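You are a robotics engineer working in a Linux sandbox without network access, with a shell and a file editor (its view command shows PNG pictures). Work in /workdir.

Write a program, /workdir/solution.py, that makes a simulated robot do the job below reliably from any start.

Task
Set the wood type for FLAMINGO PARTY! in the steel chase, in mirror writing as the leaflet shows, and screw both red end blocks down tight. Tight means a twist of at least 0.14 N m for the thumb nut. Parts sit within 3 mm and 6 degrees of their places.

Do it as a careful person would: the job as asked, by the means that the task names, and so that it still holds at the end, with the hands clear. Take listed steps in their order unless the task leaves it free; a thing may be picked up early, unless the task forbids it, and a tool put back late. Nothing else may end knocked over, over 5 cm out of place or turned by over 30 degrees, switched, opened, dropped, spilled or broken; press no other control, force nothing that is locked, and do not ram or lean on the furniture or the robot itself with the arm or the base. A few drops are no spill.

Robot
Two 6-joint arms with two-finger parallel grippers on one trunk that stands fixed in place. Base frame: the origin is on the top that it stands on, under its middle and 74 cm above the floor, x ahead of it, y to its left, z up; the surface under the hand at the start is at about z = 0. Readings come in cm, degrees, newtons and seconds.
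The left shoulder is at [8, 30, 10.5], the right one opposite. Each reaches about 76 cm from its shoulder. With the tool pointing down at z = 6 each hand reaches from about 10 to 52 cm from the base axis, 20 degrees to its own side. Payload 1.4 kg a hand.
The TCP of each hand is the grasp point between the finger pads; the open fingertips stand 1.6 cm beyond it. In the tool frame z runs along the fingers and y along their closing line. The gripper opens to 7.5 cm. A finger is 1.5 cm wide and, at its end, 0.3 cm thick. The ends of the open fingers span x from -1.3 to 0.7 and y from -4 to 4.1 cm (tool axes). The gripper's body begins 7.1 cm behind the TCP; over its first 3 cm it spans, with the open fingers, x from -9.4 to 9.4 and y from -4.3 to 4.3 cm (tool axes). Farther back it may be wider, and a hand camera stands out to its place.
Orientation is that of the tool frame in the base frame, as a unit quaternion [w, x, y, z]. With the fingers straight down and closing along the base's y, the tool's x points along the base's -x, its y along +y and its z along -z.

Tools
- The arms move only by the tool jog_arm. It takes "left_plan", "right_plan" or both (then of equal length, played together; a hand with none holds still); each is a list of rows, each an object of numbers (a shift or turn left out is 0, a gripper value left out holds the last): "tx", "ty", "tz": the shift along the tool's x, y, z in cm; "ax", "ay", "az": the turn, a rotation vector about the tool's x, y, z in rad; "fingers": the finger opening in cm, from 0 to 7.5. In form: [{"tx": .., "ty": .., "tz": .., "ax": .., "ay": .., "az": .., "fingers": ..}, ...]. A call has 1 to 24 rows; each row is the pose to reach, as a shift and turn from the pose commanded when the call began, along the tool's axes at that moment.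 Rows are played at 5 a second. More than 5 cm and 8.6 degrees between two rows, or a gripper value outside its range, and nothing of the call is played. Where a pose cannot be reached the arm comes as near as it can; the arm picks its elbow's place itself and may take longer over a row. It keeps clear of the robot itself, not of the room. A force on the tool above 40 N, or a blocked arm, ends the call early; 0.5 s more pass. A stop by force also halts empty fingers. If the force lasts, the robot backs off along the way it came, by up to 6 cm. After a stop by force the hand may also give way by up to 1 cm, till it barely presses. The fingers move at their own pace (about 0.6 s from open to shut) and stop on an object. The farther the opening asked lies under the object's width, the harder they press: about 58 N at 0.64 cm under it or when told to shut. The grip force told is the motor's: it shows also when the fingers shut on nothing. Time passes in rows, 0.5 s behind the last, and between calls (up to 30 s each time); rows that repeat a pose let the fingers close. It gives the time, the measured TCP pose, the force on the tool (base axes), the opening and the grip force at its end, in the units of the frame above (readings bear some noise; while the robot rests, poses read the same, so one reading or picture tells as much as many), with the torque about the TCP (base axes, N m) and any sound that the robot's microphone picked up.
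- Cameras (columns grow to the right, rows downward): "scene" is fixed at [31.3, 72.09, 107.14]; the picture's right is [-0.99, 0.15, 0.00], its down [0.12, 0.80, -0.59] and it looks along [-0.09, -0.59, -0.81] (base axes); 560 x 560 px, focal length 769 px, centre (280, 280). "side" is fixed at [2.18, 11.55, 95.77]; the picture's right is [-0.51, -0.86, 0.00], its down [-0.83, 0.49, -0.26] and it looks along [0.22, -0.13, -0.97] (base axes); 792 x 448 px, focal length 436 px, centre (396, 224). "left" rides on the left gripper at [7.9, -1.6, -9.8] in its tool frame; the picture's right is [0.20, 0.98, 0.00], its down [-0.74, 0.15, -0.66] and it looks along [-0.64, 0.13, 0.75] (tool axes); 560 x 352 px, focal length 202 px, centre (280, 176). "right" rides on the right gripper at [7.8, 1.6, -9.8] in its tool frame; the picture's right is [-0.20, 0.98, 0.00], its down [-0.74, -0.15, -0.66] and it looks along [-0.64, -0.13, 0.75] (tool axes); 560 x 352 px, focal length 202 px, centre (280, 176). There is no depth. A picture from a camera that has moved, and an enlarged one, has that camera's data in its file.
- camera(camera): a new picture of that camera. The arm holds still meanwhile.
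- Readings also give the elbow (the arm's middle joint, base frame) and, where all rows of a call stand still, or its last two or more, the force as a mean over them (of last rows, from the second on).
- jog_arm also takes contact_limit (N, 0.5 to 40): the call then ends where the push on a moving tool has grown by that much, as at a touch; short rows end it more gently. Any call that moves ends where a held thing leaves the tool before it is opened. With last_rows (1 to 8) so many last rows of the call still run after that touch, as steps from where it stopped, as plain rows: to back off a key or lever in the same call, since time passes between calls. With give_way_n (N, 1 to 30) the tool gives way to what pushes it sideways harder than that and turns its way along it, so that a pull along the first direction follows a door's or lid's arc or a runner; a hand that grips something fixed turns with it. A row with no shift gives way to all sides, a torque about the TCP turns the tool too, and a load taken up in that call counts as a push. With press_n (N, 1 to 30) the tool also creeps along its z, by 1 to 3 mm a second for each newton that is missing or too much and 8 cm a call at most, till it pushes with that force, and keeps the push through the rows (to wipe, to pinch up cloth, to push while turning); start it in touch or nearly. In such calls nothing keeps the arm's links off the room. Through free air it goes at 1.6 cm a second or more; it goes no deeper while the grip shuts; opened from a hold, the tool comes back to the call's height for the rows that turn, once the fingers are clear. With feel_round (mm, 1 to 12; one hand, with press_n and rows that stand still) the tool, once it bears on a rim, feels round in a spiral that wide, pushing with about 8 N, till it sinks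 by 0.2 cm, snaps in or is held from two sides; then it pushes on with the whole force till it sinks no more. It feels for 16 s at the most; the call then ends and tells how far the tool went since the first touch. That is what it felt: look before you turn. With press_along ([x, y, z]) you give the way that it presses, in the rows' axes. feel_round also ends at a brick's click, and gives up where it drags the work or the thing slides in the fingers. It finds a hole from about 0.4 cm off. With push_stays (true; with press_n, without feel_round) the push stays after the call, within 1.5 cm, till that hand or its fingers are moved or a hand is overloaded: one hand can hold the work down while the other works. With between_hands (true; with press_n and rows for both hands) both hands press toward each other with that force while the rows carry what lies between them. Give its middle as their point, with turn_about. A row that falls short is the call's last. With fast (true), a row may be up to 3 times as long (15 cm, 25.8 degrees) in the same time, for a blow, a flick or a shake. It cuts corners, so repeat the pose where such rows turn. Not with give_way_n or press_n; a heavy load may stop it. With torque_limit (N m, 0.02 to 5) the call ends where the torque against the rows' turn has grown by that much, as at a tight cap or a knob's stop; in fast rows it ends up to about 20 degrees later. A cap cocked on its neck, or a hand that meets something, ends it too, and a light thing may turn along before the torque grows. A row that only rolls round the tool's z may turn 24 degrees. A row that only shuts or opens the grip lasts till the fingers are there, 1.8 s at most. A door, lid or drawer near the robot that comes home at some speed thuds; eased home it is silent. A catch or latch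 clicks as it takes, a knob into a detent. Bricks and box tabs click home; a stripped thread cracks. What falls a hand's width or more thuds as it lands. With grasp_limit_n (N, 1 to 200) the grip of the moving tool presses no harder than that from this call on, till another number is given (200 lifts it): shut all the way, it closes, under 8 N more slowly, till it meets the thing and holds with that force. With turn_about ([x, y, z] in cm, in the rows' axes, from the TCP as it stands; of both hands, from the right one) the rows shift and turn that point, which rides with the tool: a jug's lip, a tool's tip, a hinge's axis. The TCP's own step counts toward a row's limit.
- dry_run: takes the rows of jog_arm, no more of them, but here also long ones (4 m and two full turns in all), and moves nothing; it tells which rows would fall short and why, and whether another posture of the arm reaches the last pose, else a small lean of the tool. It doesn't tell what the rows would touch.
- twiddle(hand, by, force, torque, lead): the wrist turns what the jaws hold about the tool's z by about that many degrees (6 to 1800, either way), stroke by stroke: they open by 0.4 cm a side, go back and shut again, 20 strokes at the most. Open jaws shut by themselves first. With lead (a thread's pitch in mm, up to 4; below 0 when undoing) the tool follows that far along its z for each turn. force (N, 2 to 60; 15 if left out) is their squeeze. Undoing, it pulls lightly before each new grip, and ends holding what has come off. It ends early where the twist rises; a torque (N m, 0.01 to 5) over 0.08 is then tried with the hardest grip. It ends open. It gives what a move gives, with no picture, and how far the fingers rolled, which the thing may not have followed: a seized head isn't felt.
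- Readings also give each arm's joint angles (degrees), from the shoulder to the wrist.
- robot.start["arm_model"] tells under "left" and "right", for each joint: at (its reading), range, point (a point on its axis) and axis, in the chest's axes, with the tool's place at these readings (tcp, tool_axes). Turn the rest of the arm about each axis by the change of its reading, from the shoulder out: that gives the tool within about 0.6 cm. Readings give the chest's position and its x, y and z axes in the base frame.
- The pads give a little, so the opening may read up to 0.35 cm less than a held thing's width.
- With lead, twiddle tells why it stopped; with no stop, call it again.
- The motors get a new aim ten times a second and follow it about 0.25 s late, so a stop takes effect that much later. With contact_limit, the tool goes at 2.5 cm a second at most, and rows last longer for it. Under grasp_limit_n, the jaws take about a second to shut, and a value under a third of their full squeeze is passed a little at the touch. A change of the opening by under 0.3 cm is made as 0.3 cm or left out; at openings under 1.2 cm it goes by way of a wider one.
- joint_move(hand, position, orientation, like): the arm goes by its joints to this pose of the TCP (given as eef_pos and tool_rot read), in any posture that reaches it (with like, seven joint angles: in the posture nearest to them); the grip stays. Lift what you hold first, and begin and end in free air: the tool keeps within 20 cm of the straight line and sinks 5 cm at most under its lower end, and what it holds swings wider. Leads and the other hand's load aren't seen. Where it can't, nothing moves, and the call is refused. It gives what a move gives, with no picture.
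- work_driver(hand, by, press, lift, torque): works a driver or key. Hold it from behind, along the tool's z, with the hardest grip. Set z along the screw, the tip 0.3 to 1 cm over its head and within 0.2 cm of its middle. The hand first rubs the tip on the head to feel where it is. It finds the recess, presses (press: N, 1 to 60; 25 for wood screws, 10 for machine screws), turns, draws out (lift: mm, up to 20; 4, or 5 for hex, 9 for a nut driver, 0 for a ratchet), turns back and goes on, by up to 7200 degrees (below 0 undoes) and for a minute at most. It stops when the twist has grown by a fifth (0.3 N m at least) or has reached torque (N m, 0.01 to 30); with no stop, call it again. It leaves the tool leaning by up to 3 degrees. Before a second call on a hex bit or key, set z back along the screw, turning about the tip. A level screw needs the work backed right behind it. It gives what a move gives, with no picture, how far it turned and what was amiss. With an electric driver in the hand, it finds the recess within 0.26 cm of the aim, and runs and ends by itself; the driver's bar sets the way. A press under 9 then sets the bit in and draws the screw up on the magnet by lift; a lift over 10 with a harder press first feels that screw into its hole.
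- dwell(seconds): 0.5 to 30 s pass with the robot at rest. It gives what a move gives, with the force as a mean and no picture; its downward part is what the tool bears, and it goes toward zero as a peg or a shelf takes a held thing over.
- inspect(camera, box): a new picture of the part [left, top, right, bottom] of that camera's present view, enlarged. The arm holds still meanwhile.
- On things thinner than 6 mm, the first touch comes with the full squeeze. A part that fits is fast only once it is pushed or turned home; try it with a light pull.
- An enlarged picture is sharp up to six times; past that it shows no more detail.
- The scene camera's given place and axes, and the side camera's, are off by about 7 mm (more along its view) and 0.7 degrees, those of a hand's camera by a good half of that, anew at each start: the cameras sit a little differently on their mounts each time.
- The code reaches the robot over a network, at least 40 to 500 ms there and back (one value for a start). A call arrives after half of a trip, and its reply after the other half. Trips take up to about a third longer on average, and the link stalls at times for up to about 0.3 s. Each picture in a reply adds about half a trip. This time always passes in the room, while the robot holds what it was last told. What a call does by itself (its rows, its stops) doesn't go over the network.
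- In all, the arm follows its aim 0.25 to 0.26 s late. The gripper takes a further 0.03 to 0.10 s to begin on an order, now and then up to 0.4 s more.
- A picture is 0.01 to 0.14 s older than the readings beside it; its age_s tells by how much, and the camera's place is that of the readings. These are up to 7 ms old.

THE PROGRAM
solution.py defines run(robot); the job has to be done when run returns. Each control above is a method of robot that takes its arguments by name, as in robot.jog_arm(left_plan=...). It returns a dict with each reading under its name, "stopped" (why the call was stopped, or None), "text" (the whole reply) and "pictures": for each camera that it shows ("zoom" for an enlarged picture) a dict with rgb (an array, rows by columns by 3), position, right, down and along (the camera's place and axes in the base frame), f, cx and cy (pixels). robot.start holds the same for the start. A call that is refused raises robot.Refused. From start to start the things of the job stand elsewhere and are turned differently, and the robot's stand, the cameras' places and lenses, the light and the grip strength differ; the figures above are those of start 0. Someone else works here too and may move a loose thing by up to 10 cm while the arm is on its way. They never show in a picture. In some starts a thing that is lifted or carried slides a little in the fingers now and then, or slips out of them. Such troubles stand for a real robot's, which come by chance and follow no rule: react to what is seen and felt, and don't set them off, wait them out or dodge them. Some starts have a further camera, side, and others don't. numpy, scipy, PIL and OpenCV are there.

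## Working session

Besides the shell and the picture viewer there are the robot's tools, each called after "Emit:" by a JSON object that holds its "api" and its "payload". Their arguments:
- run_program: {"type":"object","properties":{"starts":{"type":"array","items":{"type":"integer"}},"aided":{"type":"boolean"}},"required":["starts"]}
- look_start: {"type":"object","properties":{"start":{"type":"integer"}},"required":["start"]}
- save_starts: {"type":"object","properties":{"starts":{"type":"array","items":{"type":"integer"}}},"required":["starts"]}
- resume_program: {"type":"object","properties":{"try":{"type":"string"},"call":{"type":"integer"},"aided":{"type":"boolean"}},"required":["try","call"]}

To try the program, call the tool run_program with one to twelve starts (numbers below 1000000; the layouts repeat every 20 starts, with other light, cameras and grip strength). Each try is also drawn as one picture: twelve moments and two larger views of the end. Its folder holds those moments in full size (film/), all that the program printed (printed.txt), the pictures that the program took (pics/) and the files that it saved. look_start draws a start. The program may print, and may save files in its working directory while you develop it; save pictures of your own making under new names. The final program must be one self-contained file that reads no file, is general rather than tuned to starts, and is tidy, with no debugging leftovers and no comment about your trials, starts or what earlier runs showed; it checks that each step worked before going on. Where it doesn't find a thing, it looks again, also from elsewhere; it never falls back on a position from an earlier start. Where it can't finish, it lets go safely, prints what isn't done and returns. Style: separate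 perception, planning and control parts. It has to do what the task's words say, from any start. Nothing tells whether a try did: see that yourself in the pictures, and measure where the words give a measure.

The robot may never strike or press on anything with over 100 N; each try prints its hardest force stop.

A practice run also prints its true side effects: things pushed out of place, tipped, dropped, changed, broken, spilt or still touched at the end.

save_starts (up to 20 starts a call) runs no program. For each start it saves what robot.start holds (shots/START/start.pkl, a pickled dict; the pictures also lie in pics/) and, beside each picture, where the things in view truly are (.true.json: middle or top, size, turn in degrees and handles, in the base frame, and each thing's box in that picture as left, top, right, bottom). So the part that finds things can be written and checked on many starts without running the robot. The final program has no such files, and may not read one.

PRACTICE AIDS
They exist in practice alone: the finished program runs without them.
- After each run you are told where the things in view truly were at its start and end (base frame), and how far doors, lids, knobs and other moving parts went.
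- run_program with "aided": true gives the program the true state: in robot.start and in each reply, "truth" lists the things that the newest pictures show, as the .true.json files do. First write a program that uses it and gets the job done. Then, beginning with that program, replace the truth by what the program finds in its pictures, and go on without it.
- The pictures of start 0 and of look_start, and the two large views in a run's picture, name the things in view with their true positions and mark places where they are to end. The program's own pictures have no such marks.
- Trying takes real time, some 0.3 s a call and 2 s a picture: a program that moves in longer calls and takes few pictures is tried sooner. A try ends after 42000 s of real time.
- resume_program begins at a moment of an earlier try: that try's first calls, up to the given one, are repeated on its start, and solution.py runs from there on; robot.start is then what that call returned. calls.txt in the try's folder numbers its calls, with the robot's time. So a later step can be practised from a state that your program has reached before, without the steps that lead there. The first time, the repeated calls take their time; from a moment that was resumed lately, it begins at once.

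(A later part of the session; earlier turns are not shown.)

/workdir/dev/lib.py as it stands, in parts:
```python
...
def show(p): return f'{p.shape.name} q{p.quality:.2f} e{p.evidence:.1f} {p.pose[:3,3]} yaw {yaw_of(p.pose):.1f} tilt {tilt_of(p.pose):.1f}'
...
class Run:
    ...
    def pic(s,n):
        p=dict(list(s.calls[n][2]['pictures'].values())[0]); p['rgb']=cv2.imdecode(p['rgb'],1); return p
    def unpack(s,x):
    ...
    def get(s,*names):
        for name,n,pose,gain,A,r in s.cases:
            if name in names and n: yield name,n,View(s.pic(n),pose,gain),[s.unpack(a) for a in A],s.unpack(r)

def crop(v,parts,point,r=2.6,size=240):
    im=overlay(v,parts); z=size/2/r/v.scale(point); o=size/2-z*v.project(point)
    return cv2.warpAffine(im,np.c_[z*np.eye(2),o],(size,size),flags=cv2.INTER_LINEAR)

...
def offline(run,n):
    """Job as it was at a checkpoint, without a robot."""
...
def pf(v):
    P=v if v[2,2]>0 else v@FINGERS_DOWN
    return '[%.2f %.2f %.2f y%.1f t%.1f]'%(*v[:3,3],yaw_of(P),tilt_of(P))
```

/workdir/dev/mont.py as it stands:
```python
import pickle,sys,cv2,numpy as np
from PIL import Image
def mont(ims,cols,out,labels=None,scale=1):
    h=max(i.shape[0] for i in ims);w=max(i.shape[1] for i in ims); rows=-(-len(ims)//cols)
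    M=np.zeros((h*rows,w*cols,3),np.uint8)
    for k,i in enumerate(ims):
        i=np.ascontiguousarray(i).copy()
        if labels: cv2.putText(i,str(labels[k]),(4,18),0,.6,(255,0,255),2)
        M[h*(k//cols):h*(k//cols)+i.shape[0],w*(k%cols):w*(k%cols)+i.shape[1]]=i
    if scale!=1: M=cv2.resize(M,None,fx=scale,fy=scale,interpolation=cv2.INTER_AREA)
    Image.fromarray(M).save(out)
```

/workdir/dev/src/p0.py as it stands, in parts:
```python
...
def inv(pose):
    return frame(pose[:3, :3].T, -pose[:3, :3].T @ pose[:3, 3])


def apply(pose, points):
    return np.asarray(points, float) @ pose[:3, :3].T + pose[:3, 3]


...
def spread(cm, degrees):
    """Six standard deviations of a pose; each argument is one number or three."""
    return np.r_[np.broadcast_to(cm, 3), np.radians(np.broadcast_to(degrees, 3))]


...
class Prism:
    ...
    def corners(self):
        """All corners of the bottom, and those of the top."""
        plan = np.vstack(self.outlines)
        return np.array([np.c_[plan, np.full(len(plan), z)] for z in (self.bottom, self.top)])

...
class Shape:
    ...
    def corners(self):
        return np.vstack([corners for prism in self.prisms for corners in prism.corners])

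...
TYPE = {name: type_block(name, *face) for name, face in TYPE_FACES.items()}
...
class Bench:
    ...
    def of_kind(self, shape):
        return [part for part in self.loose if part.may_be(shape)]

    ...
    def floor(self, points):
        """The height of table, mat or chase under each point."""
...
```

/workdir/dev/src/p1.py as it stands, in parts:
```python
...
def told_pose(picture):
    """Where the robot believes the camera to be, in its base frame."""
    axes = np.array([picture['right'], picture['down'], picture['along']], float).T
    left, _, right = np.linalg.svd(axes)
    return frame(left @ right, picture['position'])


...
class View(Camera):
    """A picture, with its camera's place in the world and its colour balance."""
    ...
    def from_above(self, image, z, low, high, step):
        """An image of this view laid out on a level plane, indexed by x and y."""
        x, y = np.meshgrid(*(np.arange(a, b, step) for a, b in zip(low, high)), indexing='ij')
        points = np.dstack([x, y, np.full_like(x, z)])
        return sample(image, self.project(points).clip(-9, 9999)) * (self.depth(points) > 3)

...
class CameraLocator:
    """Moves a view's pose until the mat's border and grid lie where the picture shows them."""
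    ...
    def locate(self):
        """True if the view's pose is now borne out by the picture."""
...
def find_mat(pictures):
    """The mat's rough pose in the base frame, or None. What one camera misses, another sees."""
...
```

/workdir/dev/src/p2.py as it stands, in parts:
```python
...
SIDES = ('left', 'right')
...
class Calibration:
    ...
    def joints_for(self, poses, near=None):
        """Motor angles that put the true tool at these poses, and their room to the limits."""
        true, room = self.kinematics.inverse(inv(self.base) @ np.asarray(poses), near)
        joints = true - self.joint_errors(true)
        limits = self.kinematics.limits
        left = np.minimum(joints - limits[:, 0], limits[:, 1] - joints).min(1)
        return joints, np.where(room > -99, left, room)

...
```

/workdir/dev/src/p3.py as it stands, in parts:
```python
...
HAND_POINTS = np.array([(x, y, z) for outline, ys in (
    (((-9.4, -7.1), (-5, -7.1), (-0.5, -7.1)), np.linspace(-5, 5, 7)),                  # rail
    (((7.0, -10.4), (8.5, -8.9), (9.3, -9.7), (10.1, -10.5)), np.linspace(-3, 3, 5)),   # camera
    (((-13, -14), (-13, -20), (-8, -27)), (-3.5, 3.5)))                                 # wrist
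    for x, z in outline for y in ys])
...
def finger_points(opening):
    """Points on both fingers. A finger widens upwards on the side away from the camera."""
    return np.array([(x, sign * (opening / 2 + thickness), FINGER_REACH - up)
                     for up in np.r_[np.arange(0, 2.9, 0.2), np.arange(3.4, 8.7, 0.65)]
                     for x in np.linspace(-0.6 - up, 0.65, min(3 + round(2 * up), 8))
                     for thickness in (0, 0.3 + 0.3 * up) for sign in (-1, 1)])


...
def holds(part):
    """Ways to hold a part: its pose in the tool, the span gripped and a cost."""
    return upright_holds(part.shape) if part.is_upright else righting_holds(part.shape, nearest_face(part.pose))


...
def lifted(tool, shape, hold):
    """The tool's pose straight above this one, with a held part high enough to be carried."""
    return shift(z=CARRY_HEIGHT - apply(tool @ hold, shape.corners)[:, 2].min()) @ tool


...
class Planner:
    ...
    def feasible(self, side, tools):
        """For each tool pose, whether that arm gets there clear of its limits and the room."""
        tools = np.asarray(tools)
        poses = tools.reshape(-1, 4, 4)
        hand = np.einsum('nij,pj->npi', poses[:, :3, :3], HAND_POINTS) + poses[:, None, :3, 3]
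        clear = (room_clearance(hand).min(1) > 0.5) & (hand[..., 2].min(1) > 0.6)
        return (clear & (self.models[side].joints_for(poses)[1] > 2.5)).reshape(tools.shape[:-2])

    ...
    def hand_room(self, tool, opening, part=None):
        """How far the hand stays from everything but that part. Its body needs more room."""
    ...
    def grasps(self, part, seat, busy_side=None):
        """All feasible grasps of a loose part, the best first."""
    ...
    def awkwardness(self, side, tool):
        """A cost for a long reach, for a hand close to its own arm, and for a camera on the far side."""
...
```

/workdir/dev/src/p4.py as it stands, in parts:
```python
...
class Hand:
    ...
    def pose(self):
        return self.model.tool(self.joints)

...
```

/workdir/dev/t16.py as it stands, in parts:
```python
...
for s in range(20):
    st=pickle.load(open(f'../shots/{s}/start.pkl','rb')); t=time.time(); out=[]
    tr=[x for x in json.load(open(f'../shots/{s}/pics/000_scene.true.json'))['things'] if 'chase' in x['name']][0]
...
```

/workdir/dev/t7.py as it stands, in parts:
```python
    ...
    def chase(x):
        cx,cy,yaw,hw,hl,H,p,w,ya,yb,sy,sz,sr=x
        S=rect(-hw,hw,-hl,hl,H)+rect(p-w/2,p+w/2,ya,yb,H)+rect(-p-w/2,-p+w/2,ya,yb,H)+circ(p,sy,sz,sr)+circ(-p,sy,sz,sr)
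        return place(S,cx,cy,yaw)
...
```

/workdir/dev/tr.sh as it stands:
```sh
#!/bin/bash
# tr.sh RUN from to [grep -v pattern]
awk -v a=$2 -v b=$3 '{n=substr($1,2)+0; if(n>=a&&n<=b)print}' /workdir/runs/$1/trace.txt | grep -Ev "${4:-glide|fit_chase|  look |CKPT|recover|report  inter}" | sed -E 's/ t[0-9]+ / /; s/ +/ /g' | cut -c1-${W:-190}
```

Emit:
{"api": "run_program", "payload": {"starts": [4,6,8,9]}}

```text
start 4: the program ran to its end; ended at 612 s after 1510 calls; force stops 0; side effects: none; picture: runs/019_start4/film.png
truly, at the start (base frame, cm): type chase middle [26.8, -4.4, 1.7], turned -90.0 degrees; letter block middle [22.2, -26.7, 1.8], turned -90.0 degrees; letter block middle [29.2, -21.1, 1.8], turned -90.0 degrees; letter block middle [36.4, 17.5, 1.8], turned -90.0 degrees; letter block middle [29.2, -26.7, 1.8], turned -90.0 degrees; letter block middle [36.4, 11.9, 1.8], turned -90.0 degrees; letter block middle [29.2, -32.3, 1.8], turned -90.0 degrees; letter block middle [36.2, -26.7, 1.8], turned -90.0 degrees; letter block middle [29.4, 17.5, 1.8], turned -90.0 degrees; flamingo block middle [29.4, 23.1, 1.8], turned -90.0 degrees; letter block middle [22.4, 11.9, 1.8], turned -90.0 degrees; letter block middle [12.6, -36.8, 1.2], turned 124.0 degrees; letter block middle [29.4, 11.9, 1.8], turned -90.0 degrees; letter block middle [22.2, -21.1, 1.8], turned -90.0 degrees; letter block middle [22.4, 23.1, 1.8], turned -90.0 degrees; exclamation block middle [36.2, -21.1, 1.8], turned -90.0 degrees
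truly, at the end (base frame, cm): type chase middle [26.7, -4.4, 1.7], turned -90.0 degrees; letter block middle [29.4, -13.1, 2.2], turned -90.0 degrees; letter block middle [29.4, -11.5, 2.2], turned -90.0 degrees; letter block middle [29.4, -9.7, 2.2], turned -90.0 degrees; letter block middle [29.4, -7.7, 2.2], turned -90.0 degrees; letter block middle [29.4, -6.0, 2.2], turned -90.0 degrees; letter block middle [29.4, -4.5, 2.2], turned -90.0 degrees; letter block middle [29.4, -2.7, 2.2], turned -90.0 degrees; letter block middle [29.5, -0.7, 2.2], turned -90.0 degrees; flamingo block middle [24.0, -12.8, 2.2], turned -90.0 degrees; letter block middle [24.0, -10.9, 2.2], turned -91.0 degrees; letter block middle [12.6, -36.8, 1.2], turned 124.0 degrees; letter block middle [29.3, 11.9, 1.8], turned -90.0 degrees; letter block middle [22.2, -21.1, 1.8], turned -90.0 degrees; letter block middle [22.4, 23.1, 1.8], turned -90.0 degrees; exclamation block middle [36.2, -21.1, 1.8], turned -90.0 degrees
Stopped: no hand can take the A.
Not in place or not tight: A, R, T, Y, !, balloon, end block, end block, thumb nut, thumb nut
calls 1510 t 612.2 cpu 85

start 6: the program ran to its end; ended at 461 s after 373 calls; force stops 0; side effects: none; picture: runs/019_start6/film.png
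truly, at the start (base frame, cm): type chase middle [31.2, -4.3, 1.7], turned -90.0 degrees; letter block middle [26.7, -26.6, 1.8], turned -90.0 degrees; letter block middle [33.3, -19.9, 1.8], turned -99.0 degrees; letter block middle [40.7, 17.6, 1.8], turned -90.0 degrees; letter block middle [33.7, -26.6, 1.8], turned -90.0 degrees; letter block middle [48.0, 6.3, 1.8], turned 163.0 degrees; letter block middle [33.7, -32.2, 1.8], turned -90.0 degrees; letter block middle [40.7, -26.6, 1.8], turned -90.0 degrees; letter block middle [33.7, 17.6, 1.8], turned -90.0 degrees; flamingo block middle [33.7, 23.2, 1.8], turned -90.0 degrees; letter block middle [26.7, 12.0, 1.8], turned -90.0 degrees; letter block middle [25.9, -38.8, 1.5], turned 174.0 degrees; letter block middle [33.7, 12.0, 1.8], turned -90.0 degrees; letter block middle [26.7, -21.0, 1.8], turned -90.0 degrees; letter block middle [26.7, 23.2, 1.8], turned -90.0 degrees; exclamation block middle [40.7, -21.0, 1.8], turned -90.0 degrees
truly, at the end (base frame, cm): type chase middle [31.1, -4.3, 1.7], turned -90.0 degrees; letter block middle [33.9, -13.0, 2.2], turned -90.0 degrees; letter block middle [33.9, -11.4, 2.2], turned -90.0 degrees; letter block middle [40.7, 17.6, 1.8], turned -90.0 degrees; letter block middle [33.8, -7.6, 2.2], turned -90.0 degrees; letter block middle [33.9, -5.9, 2.2], turned 90.0 degrees; letter block middle [33.8, -4.4, 2.2], turned -90.0 degrees; letter block middle [33.8, -2.6, 2.2], turned -90.0 degrees; letter block middle [33.9, -0.6, 2.2], turned -90.0 degrees; flamingo block middle [28.4, -12.7, 2.2], turned -90.0 degrees; letter block middle [28.5, 0.6, 2.3], turned -167.0 degrees; letter block middle [33.8, -9.6, 2.2], turned -90.0 degrees; letter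 block middle [33.7, 12.0, 1.8], turned -90.0 degrees; letter block middle [26.7, -21.0, 1.8], turned -90.0 degrees; letter block middle [26.7, 23.2, 1.8], turned -90.0 degrees; exclamation block middle [40.7, -21.0, 1.8], turned -90.0 degrees
Stopped: no hand can take the P.
Not in place or not tight: P, A, R, T, Y, !, balloon, end block, end block, thumb nut, thumb nut
calls 373 t 461.0 cpu 113

start 8: the program ran to its end; ended at 1256 s after 906 calls; force stops 0; side effects: none; picture: runs/019_start8/film.png
truly, at the start (base frame, cm): type chase middle [31.2, -4.3, 1.7], turned -90.0 degrees; letter block middle [26.7, -26.6, 1.8], turned -90.0 degrees; letter block middle [33.7, -21.0, 1.8], turned -90.0 degrees; letter block middle [40.7, 17.6, 1.8], turned -90.0 degrees; letter block middle [33.7, -26.6, 1.8], turned -90.0 degrees; letter block middle [40.7, 12.0, 1.8], turned -90.0 degrees; letter block middle [33.7, -32.2, 1.8], turned -90.0 degrees; letter block middle [40.7, -26.6, 1.8], turned -90.0 degrees; letter block middle [33.7, 17.6, 1.8], turned -90.0 degrees; flamingo block middle [33.7, 23.2, 1.8], turned -90.0 degrees; letter block middle [26.7, 12.0, 1.8], turned -90.0 degrees; letter block middle [19.9, -35.6, 1.4], turned -90.0 degrees; letter block middle [33.7, 12.0, 1.8], turned -90.0 degrees; letter block middle [26.7, -21.0, 1.8], turned -90.0 degrees; letter block middle [26.7, 23.2, 1.8], turned -90.0 degrees; exclamation block middle [40.7, -21.0, 1.8], turned -90.0 degrees
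truly, at the end (base frame, cm): type chase middle [31.2, -4.4, 1.7], turned -90.0 degrees; letter block middle [33.8, -13.0, 2.2], turned -90.0 degrees; letter block middle [33.8, -11.4, 2.2], turned -90.0 degrees; letter block middle [33.9, -9.6, 2.2], turned -91.0 degrees; letter block middle [33.8, -7.6, 2.2], turned -91.0 degrees; letter block middle [33.9, -6.0, 2.2], turned -91.0 degrees; letter block middle [33.9, -4.5, 2.2], turned -91.0 degrees; letter block middle [33.9, -2.6, 2.2], turned -91.0 degrees; letter block middle [33.9, -0.6, 2.2], turned -91.0 degrees; flamingo block middle [28.4, -12.7, 2.2], turned -90.0 degrees; letter block middle [28.5, -10.8, 2.2], turned -90.0 degrees; letter block middle [28.5, -9.0, 2.2], turned -90.0 degrees; letter block middle [28.5, -7.0, 2.2], turned -90.0 degrees; letter block middle [28.5, -5.2, 2.2], turned -90.0 degrees; letter block middle [28.5, -3.4, 2.2], turned -90.0 degrees; exclamation block middle [28.5, -1.8, 2.2], turned -90.0 degrees
calls 906 t 1256.3 cpu 108

start 9: the program ran to its end; ended at 1545 s after 1017 calls; force stops 0; side effects: none; picture: runs/019_start9/film.png
truly, at the start (base frame, cm): type chase middle [31.2, -4.3, 1.7], turned -90.0 degrees; letter block middle [26.7, -26.6, 1.8], turned -90.0 degrees; letter block middle [33.7, -21.0, 1.8], turned -90.0 degrees; letter block middle [40.7, 17.6, 1.8], turned -90.0 degrees; letter block middle [33.7, -26.6, 1.8], turned -90.0 degrees; letter block middle [40.7, 12.0, 1.8], turned -90.0 degrees; letter block middle [33.7, -32.2, 1.8], turned -90.0 degrees; letter block middle [40.7, -26.6, 1.8], turned -90.0 degrees; letter block middle [33.7, 17.6, 1.8], turned -90.0 degrees; flamingo block middle [33.7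, 23.2, 1.8], turned -90.0 degrees; letter block middle [26.7, 12.0, 1.8], turned -90.0 degrees; letter block middle [16.7, -33.9, 1.2], turned -78.0 degrees; letter block middle [33.7, 12.0, 1.8], turned -90.0 degrees; letter block middle [26.7, -21.0, 1.8], turned -90.0 degrees; letter block middle [26.7, 23.2, 1.8], turned -90.0 degrees; exclamation block middle [40.7, -21.0, 1.8], turned -90.0 degrees
truly, at the end (base frame, cm): type chase middle [31.5, -4.5, 1.7], turned -92.0 degrees; letter block middle [33.8, -13.2, 2.2], turned -93.0 degrees; letter block middle [33.9, -11.7, 2.2], turned -93.0 degrees; letter block middle [34.0, -9.9, 2.2], turned -93.0 degrees; letter block middle [34.1, -7.9, 2.2], turned -93.0 degrees; letter block middle [34.2, -6.2, 2.2], turned -93.0 degrees; letter block middle [34.2, -4.7, 2.2], turned -92.0 degrees; letter block middle [34.3, -2.9, 2.2], turned -92.0 degrees; letter block middle [34.4, -0.9, 2.2], turned -93.0 degrees; flamingo block middle [28.5, -12.8, 2.2], turned -93.0 degrees; letter block middle [28.6, -10.9, 2.2], turned -93.0 degrees; letter block middle [28.6, -9.0, 2.2], turned -93.0 degrees; letter block middle [28.7, -7.1, 2.2], turned -93.0 degrees; letter block middle [28.8, -5.3, 2.2], turned -93.0 degrees; letter block middle [28.9, -3.5, 2.2], turned -93.0 degrees; exclamation block middle [28.9, -1.9, 2.2], turned -93.0 degrees
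Stopped: the thumb nut can't be found.
Not in place or not tight: thumb nut
calls 1017 t 1544.8 cpu 144
```

```bash
cd /workdir/dev; python summ.py 019_start8 019_start9 | cut -c1-1800; python summ.py 019_start6 | cut -c1-1200; W=330 ./tr.sh 019_start4 300 356 'fit_chase|CKPT|glide|  look |recover|grip' | sed 's/right hand would fall short//; s/the arm would meet the robot.s//; s/no clear posture reaches the last pose from here//' | cut -c1-170 | head -30
```

```text
019_start8 f f [F,L,A,M,I,N,G,O] f #258 slide-fail [fl,P,A,R,T,Y,!] f #426 ('balloon needs another grasp') #429 ('no hand can take balloon') f @ f #445 ("balloon doesn't go into its place as it is held") #456 aside f #462 ('balloon needs another grasp') f #475 ("balloon doesn't go into its place as it is held") #485 aside [ba] taps1 [en] taps1 [en] taps3 [th] #746 ("fingers didn't get round thumb nut") taps3 [th] 

019_start9 f f f f [F,L,A,M,I,N,G,O,fl,P] @ f #320 ("A doesn't go into its place as it is held") #330 aside [A,R,T,Y,!,ba] taps1 #512 thread-fail taps3-fail #543 thread-fail taps2 [en] #586 ("end block doesn't go into its place as it is held") #595 aside taps3 [en] taps1 @ f @ #766 ("thumb nut isn't in its place") #780 ("fingers didn't shut on thumb nut") f #790 ('thumb nut needs another grasp') taps1 [th] f @ f @ f @ @ @ @ @ @ @ @ @ @ @ @ @ @ @ @ @ #1016 GiveUp("thumb nut can't be found") 

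019_start6 [F,L,A,M] #135 ('! was taken for I') @ @ [I,N,G,O,fl] #278  jog_arm stopped in row 7 (left hand): the held thing left the tool; the commanded pose is now the m #278 ('left arm was stopped: stopped in row 7 (left hand): held thing left tool; t f @ #284 ('no hand can take P') f @ #288 ('no hand can take P') f @ #292 ('no hand can take P') f @ #296 ('no hand can take P') f @ #300 ('no hand can take P') f @ #304 ('no hand can take P') f @ #308 ('no hand can take P') f @ #312 ('no hand can take P') f @ #316 ('no hand can take P') f @ #320 ('no hand can take P') f @ #324 ('no hand can take P') f @ #328 ('no hand can take P') f @ #332 ('no hand can take P') f @ #336 ('no hand can take P') f @ #340 ('no hand can take P') f @ #344 ('no hand can take P') f @ #348 ('no hand can take P') f @ #352 ('no hand can take P') f @ #356 ('no hand can take P') f @ #360 ('no hand can take P') f @ #364 ('no hand can take P') f @ #368 ('no hand can take P') f @ #372 ('no hand can take P') 

#300 ! dry_run None {'': "row 6, 7 (row 6:  body; short by 1.8 cm and 9.0 degrees; ; it does with the tool turned by [2.0, 14.0, -4.0] degrees about the base axes)"}
#301 ! dry_run None {'': "row 5, 6, 7 (row 5:  body; short by 1.3 cm and 2.0 degrees; )"}
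#302 ! dry_run None {'': "row 5, 6, 7 (row 5:  body; short by 0.4 cm and 1.0 degrees; )"}
#303 ! dry_run None {'': "row 5, 6, 7 (row 5:  body; short by 0.4 cm and 2.0 degrees; )"}
#304 ! dry_run None {'': "row 6, 7 (row 6:  body; short by 1.4 cm and 8.0 degrees; ; it does with the tool turned by [1.0, 14.0, -5.0] degrees about the base axes)"}
#305 ! dry_run None {'': "row 6, 7 (row 6:  body; short by 1.0 cm and 6.0 degrees; ; it does with the tool turned by [-8.0, 13.0, 1.0] degrees about the base axes)"}
#306 ! dry_run None {'': "row 6, 7 (row 6:  body; short by 1.9 cm and 3.0 degrees; )"}
#307 ! dry_run None {'': "row 5, 6, 7 (row 5:  body; short by 1.1 cm and 8.0 degrees; )"}
#308 ! dry_run None {'': "row 4, 5, 6, 7 (row 4:  body; short by 1.2 cm and 8.0 degrees; )"}
#309 ! dry_run None {'': "row 5, 6, 7 (row 5:  body; short by 1.0 cm and 7.0 degrees; )"}
#310 ! dry_run None {'': "row 5, 6, 7 (row 5:  body; short by 0.7 cm and 3.0 degrees; )"}
#311 ! dry_run None {'': "row 5, 6, 7 (row 5:  body; short by 2.2 cm and 21.0 degrees; )"}
#312 ! dry_run None {'': "row 5, 6, 7 (row 5:  body; short by 1.1 cm and 9.0 degrees; )"}
#313 ! dry_run None {'': "row 5, 6, 7 (row 5:  body; short by 0.9 cm and 8.0 degrees; )"}
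#314 ! dry_run None {'': "row 5, 6, 7 (row 5:  body; short by 0.9 cm and 5.0 degrees; )"}
#315 ! dry_run None {'': "row 5, 6, 7 (row 5:  body; short by 1.2 cm and 7.0 degrees; )"}
#316 ! dry_run None {'': "row 5, 6, 7 (row 5:  body; short by 0.8 cm and 5.0 degrees; )"}
#317 ! dry_run None {'': "row 6, 7 (row 6:  body; short by 0.7 cm and 2.0 degrees; ; it does with the tool turned by [28.0, -4.0, -9.0] degrees about the base axes)"}
#318 ! dry_run None {'': "row 6, 7 (row 6:  body; short by 0.6 cm and 2.0 degrees; ; it does with the tool turned by [-14.0, 20.0, 17.0] degrees about the base axes)"}
#319 ! dry_run None {'': "row 6, 7 (row 6:  body; short by 0.7 cm and 1.0 degrees; )"}
#320 ! dry_run None {'': "row 6, 7 (row 6:  body; short by 2.8 cm and 9.0 degrees; )"}
#321 ! dry_run None {'': "row 5, 6, 7 (row 5:  body; short by 1.6 cm and 4.0 degrees; )"}
#322 ! dry_run None {'': "row 6, 7 (row 6:  body; short by 2.0 cm and 10.0 degrees; ; it does with the tool turned by [-17.0, 25.0, 1.0] degrees about the base axes)"}
#323 ! dry_run None {'': "row 6, 7 (row 6:  body; short by 1.4 cm and 7.0 degrees; ; it does with the tool turned by [-8.0, 12.0, 1.0] degrees about the base axes)"}
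#324 ! dry_run None {'': "row 5, 6, 7 (row 5:  body; short by 1.1 cm and 2.0 degrees; )"}
#325 ! dry_run None {'': "row 6, 7 (row 6:  body; short by 2.8 cm and 4.0 degrees; )"}
#326 ! dry_run None {'': "row 6, 7 (row 6:  body; short by 2.5 cm and 12.0 degrees; ; it does with the tool turned by [25.0, 17.0, 0.0] degrees about the base axes)"}
#327 ! dry_run None {'': "row 6, 7 (row 6:  body; short by 1.0 cm and 6.0 degrees; ; it does with the tool turned by [-8.0, 12.0, 1.0] degrees about the base axes)"}
#328 ! dry_run None {'': "row 6, 7 (row 6:  body; short by 0.6 cm and 4.0 degrees; another posture of the arm reaches the last pose)"}
#329 ! dry_run None {'': "row 6, 7 (row 6:  body; short by 1.6 cm and 2.0 degrees; )"}
```

View /workdir/runs/019_start9/film.png

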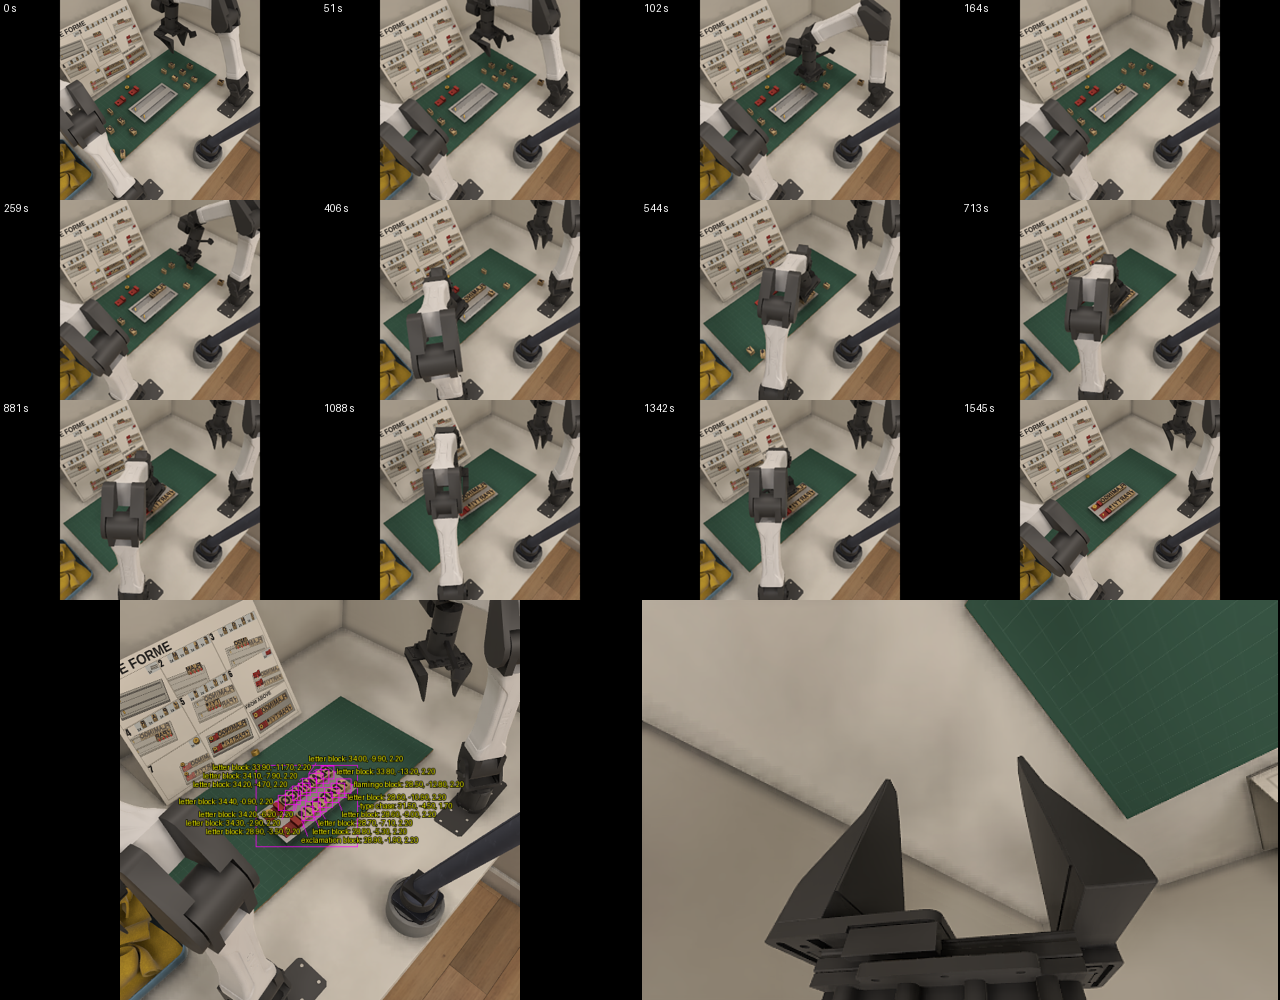

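```bash
cd /workdir/dev; cat > t36.py <<'E'
from lib import *
j,seat=offline('019_start4',320); P=j.planner
p=j.bench.of_kind(TYPE['A'])[0]; print(show(p),P.models['right'].foot)
for hold,span,c in holds(p):
    T=p.pose@inv(hold); lean=np.degrees(np.arctan2(T[2,0],-T[2,2]))
    if lean>20:
        W=[T,lifted(T,p.shape,hold)]
        print(pf(T),span,P.models['right'].joints_for(W)[1],P.feasible('right',W),'room %.2f'%P.hand_room(T,span+1.4,p),'awk %.1f'%P.awkwardness('right',T),apply(T,HAND_POINTS)[:,2].min())
for g in P.grasps(p,seat)[:5]: print('   ',g.side,'%.1f'%g.cost,g.direct,pf(g.tool),'%.1f'%g.opening)
R=Run('019_start6'); ims=[]
for name,n,v,A,r in R.get('recognise'):
    if 280<n<292: print(n,show(r),r.centre); ims+= [crop(v,[],r.centre,4,400),crop(v,[r],r.centre,4,400)]
cv2.imwrite('/tmp/a.png',np.hstack(ims[:4])[...,::-1])
E
python t36.py
```

```text
Traceback (most recent call last):
  File "/workdir/dev/t36.py", line 3, in <module>
    p=j.bench.of_kind(TYPE['A'])[0]; print(show(p),P.models['right'].foot)
      ~~~~~~~~~~~~~~~~~~~~~~~~~~^^^
IndexError: list index out of range
```

View /tmp/a.png

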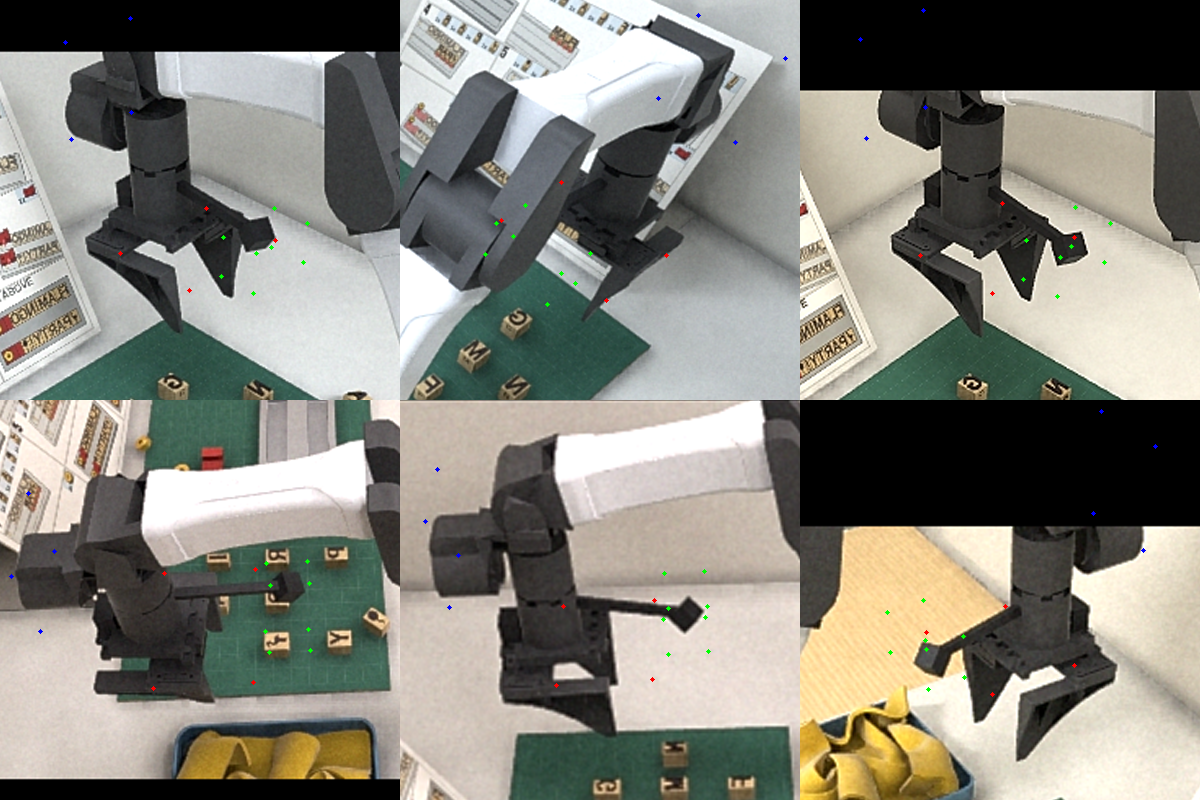

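```bash
cd /workdir/dev; sed -i "s/^p=j.bench.of_kind(TYPE\['A'\])\[0\]/p=Part(TYPE['A'],flat(-19.05,-32.27,-0.6,-146))/" t36.py; python t36.py
```

```text
A q1.00 e0.0 [-19.05 -32.27  -0.6 ] yaw -146.0 tilt 0.0 [-25.88 -25.45]
[-19.63 -31.42 2.03 y124.0 t40.0] 2.6 [ 6.59 -3.56] [ True False] room 8.60 awk 15.0 1.4223831240816391
[-18.47 -33.12 2.03 y-56.0 t40.0] 2.6 [14.26  4.68] [False False] room 0.45 awk 0.3 1.4223831240816391
[-19.90 -32.85 2.03 y-146.0 t40.0] 2.0 [23.45 10.98] [ True  True] room 6.12 awk 5.8 1.4223831240816391
[-18.20 -31.69 2.03 y34.0 t40.0] 2.0 [20.88  9.63] [ True  True] room 3.27 awk 4.7 1.4223831240816391
[-19.54 -31.55 2.11 y124.0 t33.0] 2.6 [ 4.97 -8.57] [ True False] room 8.60 awk 14.4 2.9418270119839343
[-18.56 -32.99 2.11 y-56.0 t33.0] 2.6 [17.34  7.24] [ True  True] room 1.98 awk 3.1 2.9418270119839343
[-19.77 -32.76 2.11 y-146.0 t33.0] 2.0 [23.55 11.05] [ True  True] room 7.15 awk 6.6 2.9418270119839343
[-18.33 -31.78 2.11 y34.0 t33.0] 2.0 [22.27 10.69] [ True  True] room 3.50 awk 5.1 2.9418270119839343
[-19.43 -31.71 2.18 y124.0 t25.0] 2.6 [ -2.26 -11.67] [False False] room 8.60 awk 13.3 4.637266086856281
[-18.67 -32.83 2.18 y-56.0 t25.0] 2.6 [20.6  10.04] [ True  True] room 3.44 awk 6.3 4.637266086856281
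[-19.61 -32.65 2.18 y-146.0 t25.0] 2.0 [23.2  11.03] [ True  True] room 8.14 awk 7.4 4.637266086856281
[-18.49 -31.89 2.18 y34.0 t25.0] 2.0 [23.38 11.69] [ True  True] room 4.46 awk 5.0 4.637266086856281
    right 9.7 True [-18.67 -32.83 2.18 y-56.0 t25.0] 4.0
    right 11.6 False [-18.56 -32.99 2.11 y-56.0 t33.0] 4.0
    right 13.7 True [-18.86 -32.55 2.23 y-56.0 t12.0] 4.0
    right 14.0 True [-19.32 -31.87 2.03 y-56.0 t40.0] 4.0
    right 14.0 True [-19.32 -31.87 2.14 y-56.0 t30.0] 4.0
284 P q0.90 e0.0 [-7.43  3.97  1.79] yaw -14.1 tilt 90.1 [-7.69  5.08  1.79]
288 P q0.90 e0.0 [-7.4   3.94  1.7 ] yaw -11.9 tilt 89.3 [-7.66  5.06  1.72]
```

View /tmp/a.png

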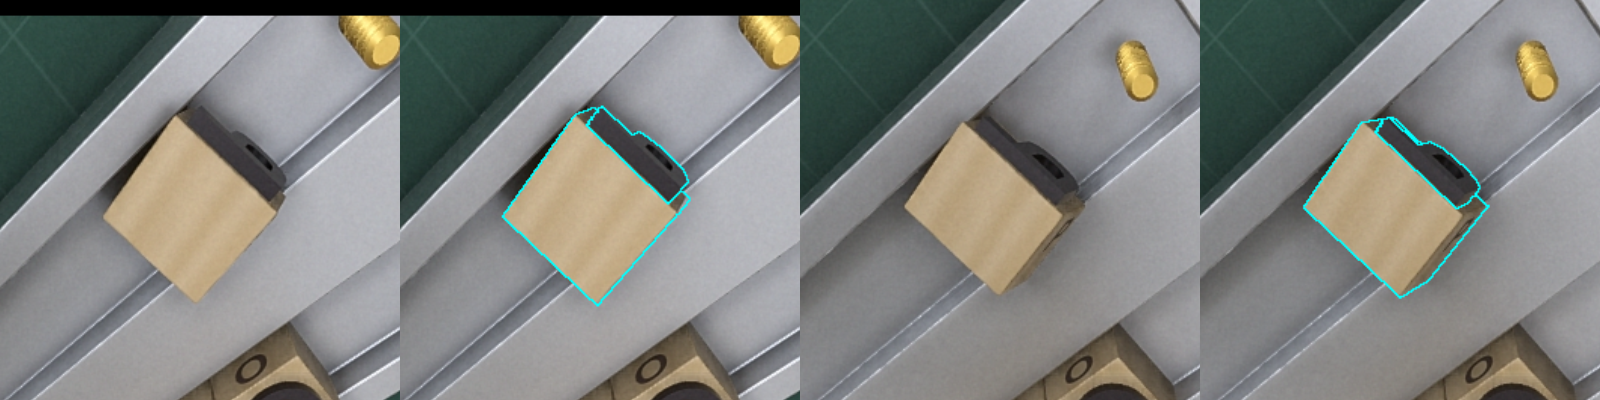

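```bash
cd /workdir/dev; cat > t37.py <<'E'
from lib import *
ims=[]
for s in (4,7,11,13,18,19,0,2):
    st=pickle.load(open(f'../shots/{s}/start.pkl','rb')); mat=find_mat(st['pictures'].values())
    p=st['pictures']['scene']; v=View(p,inv(mat)@told_pose(p)); ok=CameraLocator(v,np.diag(spread(1.5,1.0)**2)).locate()
    pl=v.from_above(v.rgb[...,1],-0.6,(-45,-80),(35,60),0.35); pl=np.uint8(np.clip(pl,0,255))[::-1,::-1]
    im=cv2.cvtColor(pl,cv2.COLOR_GRAY2RGB)
    for y in (-55,-60,-65): im[::4,int((60-y)/0.35)]=(255,0,0)
    cv2.putText(im,f'{s} {mat[0,3]:.0f},{mat[1,3]:.0f}',(5,20),0,0.6,(255,255,0),2); ims.append(im)
cv2.imwrite('/tmp/a.png',np.vstack([np.hstack(ims[i:i+4]) for i in (0,4)])[...,::-1])
E
python t37.py
```

```text
(no output)
```

View /tmp/a.png

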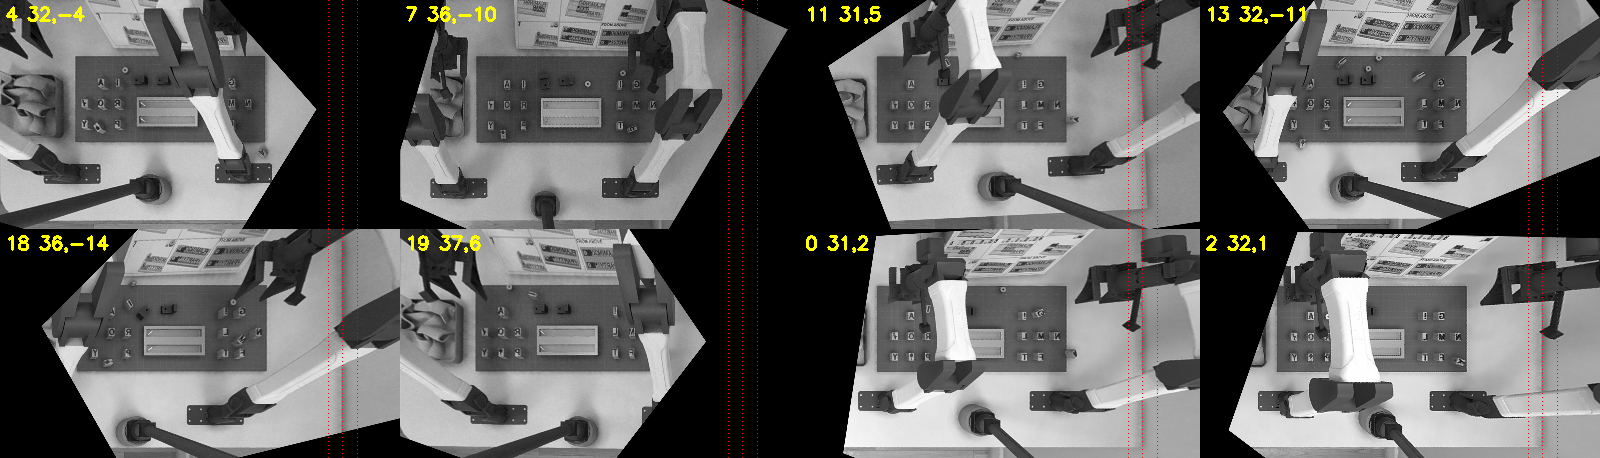

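```bash
cd /workdir/dev; cat > t36.py <<'E'
from lib import *
j,seat=offline('019_start6',290); P=j.planner
R=Run('019_start6'); p=[r for name,n,v,A,r in R.get('recognise') if n==284][0]
print(p.pose, j.bench.chase[:3,3],apply(p.pose,p.shape.corners[:8]))
for hold,span,c in holds(p):
    T=p.pose@inv(hold); F=apply(T,finger_points(span+0.5))
    print(pf(T),'%.2f'%span,[P.feasible(s,[T,lifted(T,p.shape,hold)]).all() for s in SIDES],'room %.2f'%P.hand_room(T,span+0.5,p),'floor %.2f'%(F[:,2]-j.bench.floor(F)).min(),'c%.1f'%c)
E
python t36.py | head -50
```

```text
[[ 0.87  0.45 -0.23 -7.43]
 [ 0.2   0.1   0.97  3.97]
 [ 0.46 -0.89 -0.    1.79]
 [ 0.    0.    0.    1.  ]] [-5.04  0.15 -0.  ] [[-8.94  3.62  1.96]
 [-6.69  4.14  3.15]
 [-5.92  4.32  1.61]
 [-8.17  3.79  0.42]
 [-9.4   5.56  1.96]
 [-7.14  6.09  3.15]
 [-6.37  6.27  1.61]
 [-8.62  5.74  0.42]]
[-8.35 5.84 2.69 y93.0 t47.1] 2.60 [np.False_, np.False_] room -1.00 floor -0.90 c0.4
[-8.53 5.80 3.05 y93.0 t47.1] 2.60 [np.False_, np.False_] room -0.63 floor -0.53 c1.4
[-8.32 5.48 2.81 y97.0 t36.4] 2.60 [np.False_, np.True_] room -0.87 floor -0.77 c1.3
[-8.55 5.43 3.25 y97.0 t36.4] 2.60 [np.False_, np.True_] room -0.48 floor -0.38 c2.3
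[-8.30 5.14 2.91 y100.2 t29.6] 2.60 [np.False_, np.True_] room -0.81 floor -0.71 c4.2
[-8.52 5.09 3.35 y100.2 t29.6] 2.60 [np.False_, np.True_] room -0.36 floor -0.26 c5.2
[-8.24 4.81 2.94 y103.1 t27.2] 2.60 [np.False_, np.True_] room -0.70 floor -0.60 c6.9
[-8.46 4.76 3.39 y103.1 t27.2] 2.60 [np.False_, np.True_] room -0.25 floor -0.15 c7.9
[-8.12 4.41 2.89 y106.8 t30.8] 2.60 [np.False_, np.True_] room -0.56 floor -0.46 c11.0
[-8.34 4.36 3.34 y106.8 t30.8] 2.60 [np.False_, np.True_] room -0.26 floor -0.16 c12.0
[-7.96 4.05 2.76 y110.5 t39.6] 2.60 [np.False_, np.True_] room -0.53 floor -0.43 c15.2
[-8.18 4.00 3.20 y110.5 t39.6] 2.60 [np.False_, np.True_] room -0.29 floor -0.19 c16.1
[-7.84 3.74 2.65 y114.6 t51.0] 2.60 [np.False_, np.True_] room -0.73 floor -0.49 c19.3
[-8.00 3.70 2.97 y114.6 t51.0] 2.60 [np.False_, np.True_] room -0.69 floor -0.36 c20.3
[-7.88 3.84 2.69 y-66.8 t47.0] 2.60 [np.False_, np.False_] room -1.88 floor -0.53 c19.2
[-8.06 3.79 3.05 y-66.8 t47.0] 2.60 [np.False_, np.False_] room -1.52 floor -0.26 c20.2
[-8.02 4.17 2.81 y-70.7 t36.2] 2.60 [np.False_, np.False_] room -0.59 floor -0.49 c15.0
[-8.24 4.11 3.25 y-70.7 t36.2] 2.60 [np.False_, np.False_] room -0.30 floor -0.20 c16.0
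[-8.15 4.49 2.91 y-74.0 t29.5] 2.60 [np.True_, np.False_] room -0.58 floor -0.48 c11.5
[-8.37 4.44 3.36 y-74.0 t29.5] 2.60 [np.True_, np.False_] room -0.25 floor -0.15 c12.5
[-8.24 4.81 2.94 y-76.9 t27.2] 2.60 [np.True_, np.False_] room -0.70 floor -0.60 c8.2
[-8.46 4.76 3.39 y-76.9 t27.2] 2.60 [np.True_, np.False_] room -0.25 floor -0.15 c9.2
[-8.31 5.22 2.89 y-80.5 t30.8] 2.60 [np.True_, np.False_] room -0.85 floor -0.75 c4.8
[-8.53 5.17 3.34 y-80.5 t30.8] 2.60 [np.True_, np.False_] room -0.40 floor -0.30 c5.8
[-8.33 5.61 2.75 y-84.3 t39.7] 2.60 [np.True_, np.False_] room -0.86 floor -0.76 c1.4
[-8.55 5.56 3.19 y-84.3 t39.7] 2.60 [np.True_, np.False_] room -0.54 floor -0.44 c2.4
[-8.35 5.94 2.65 y-88.4 t51.1] 2.60 [np.True_, np.False_] room -0.88 floor -0.78 c0.5
[-8.51 5.91 2.97 y-88.4 t51.1] 2.60 [np.True_, np.False_] room -0.66 floor -0.56 c1.5
```

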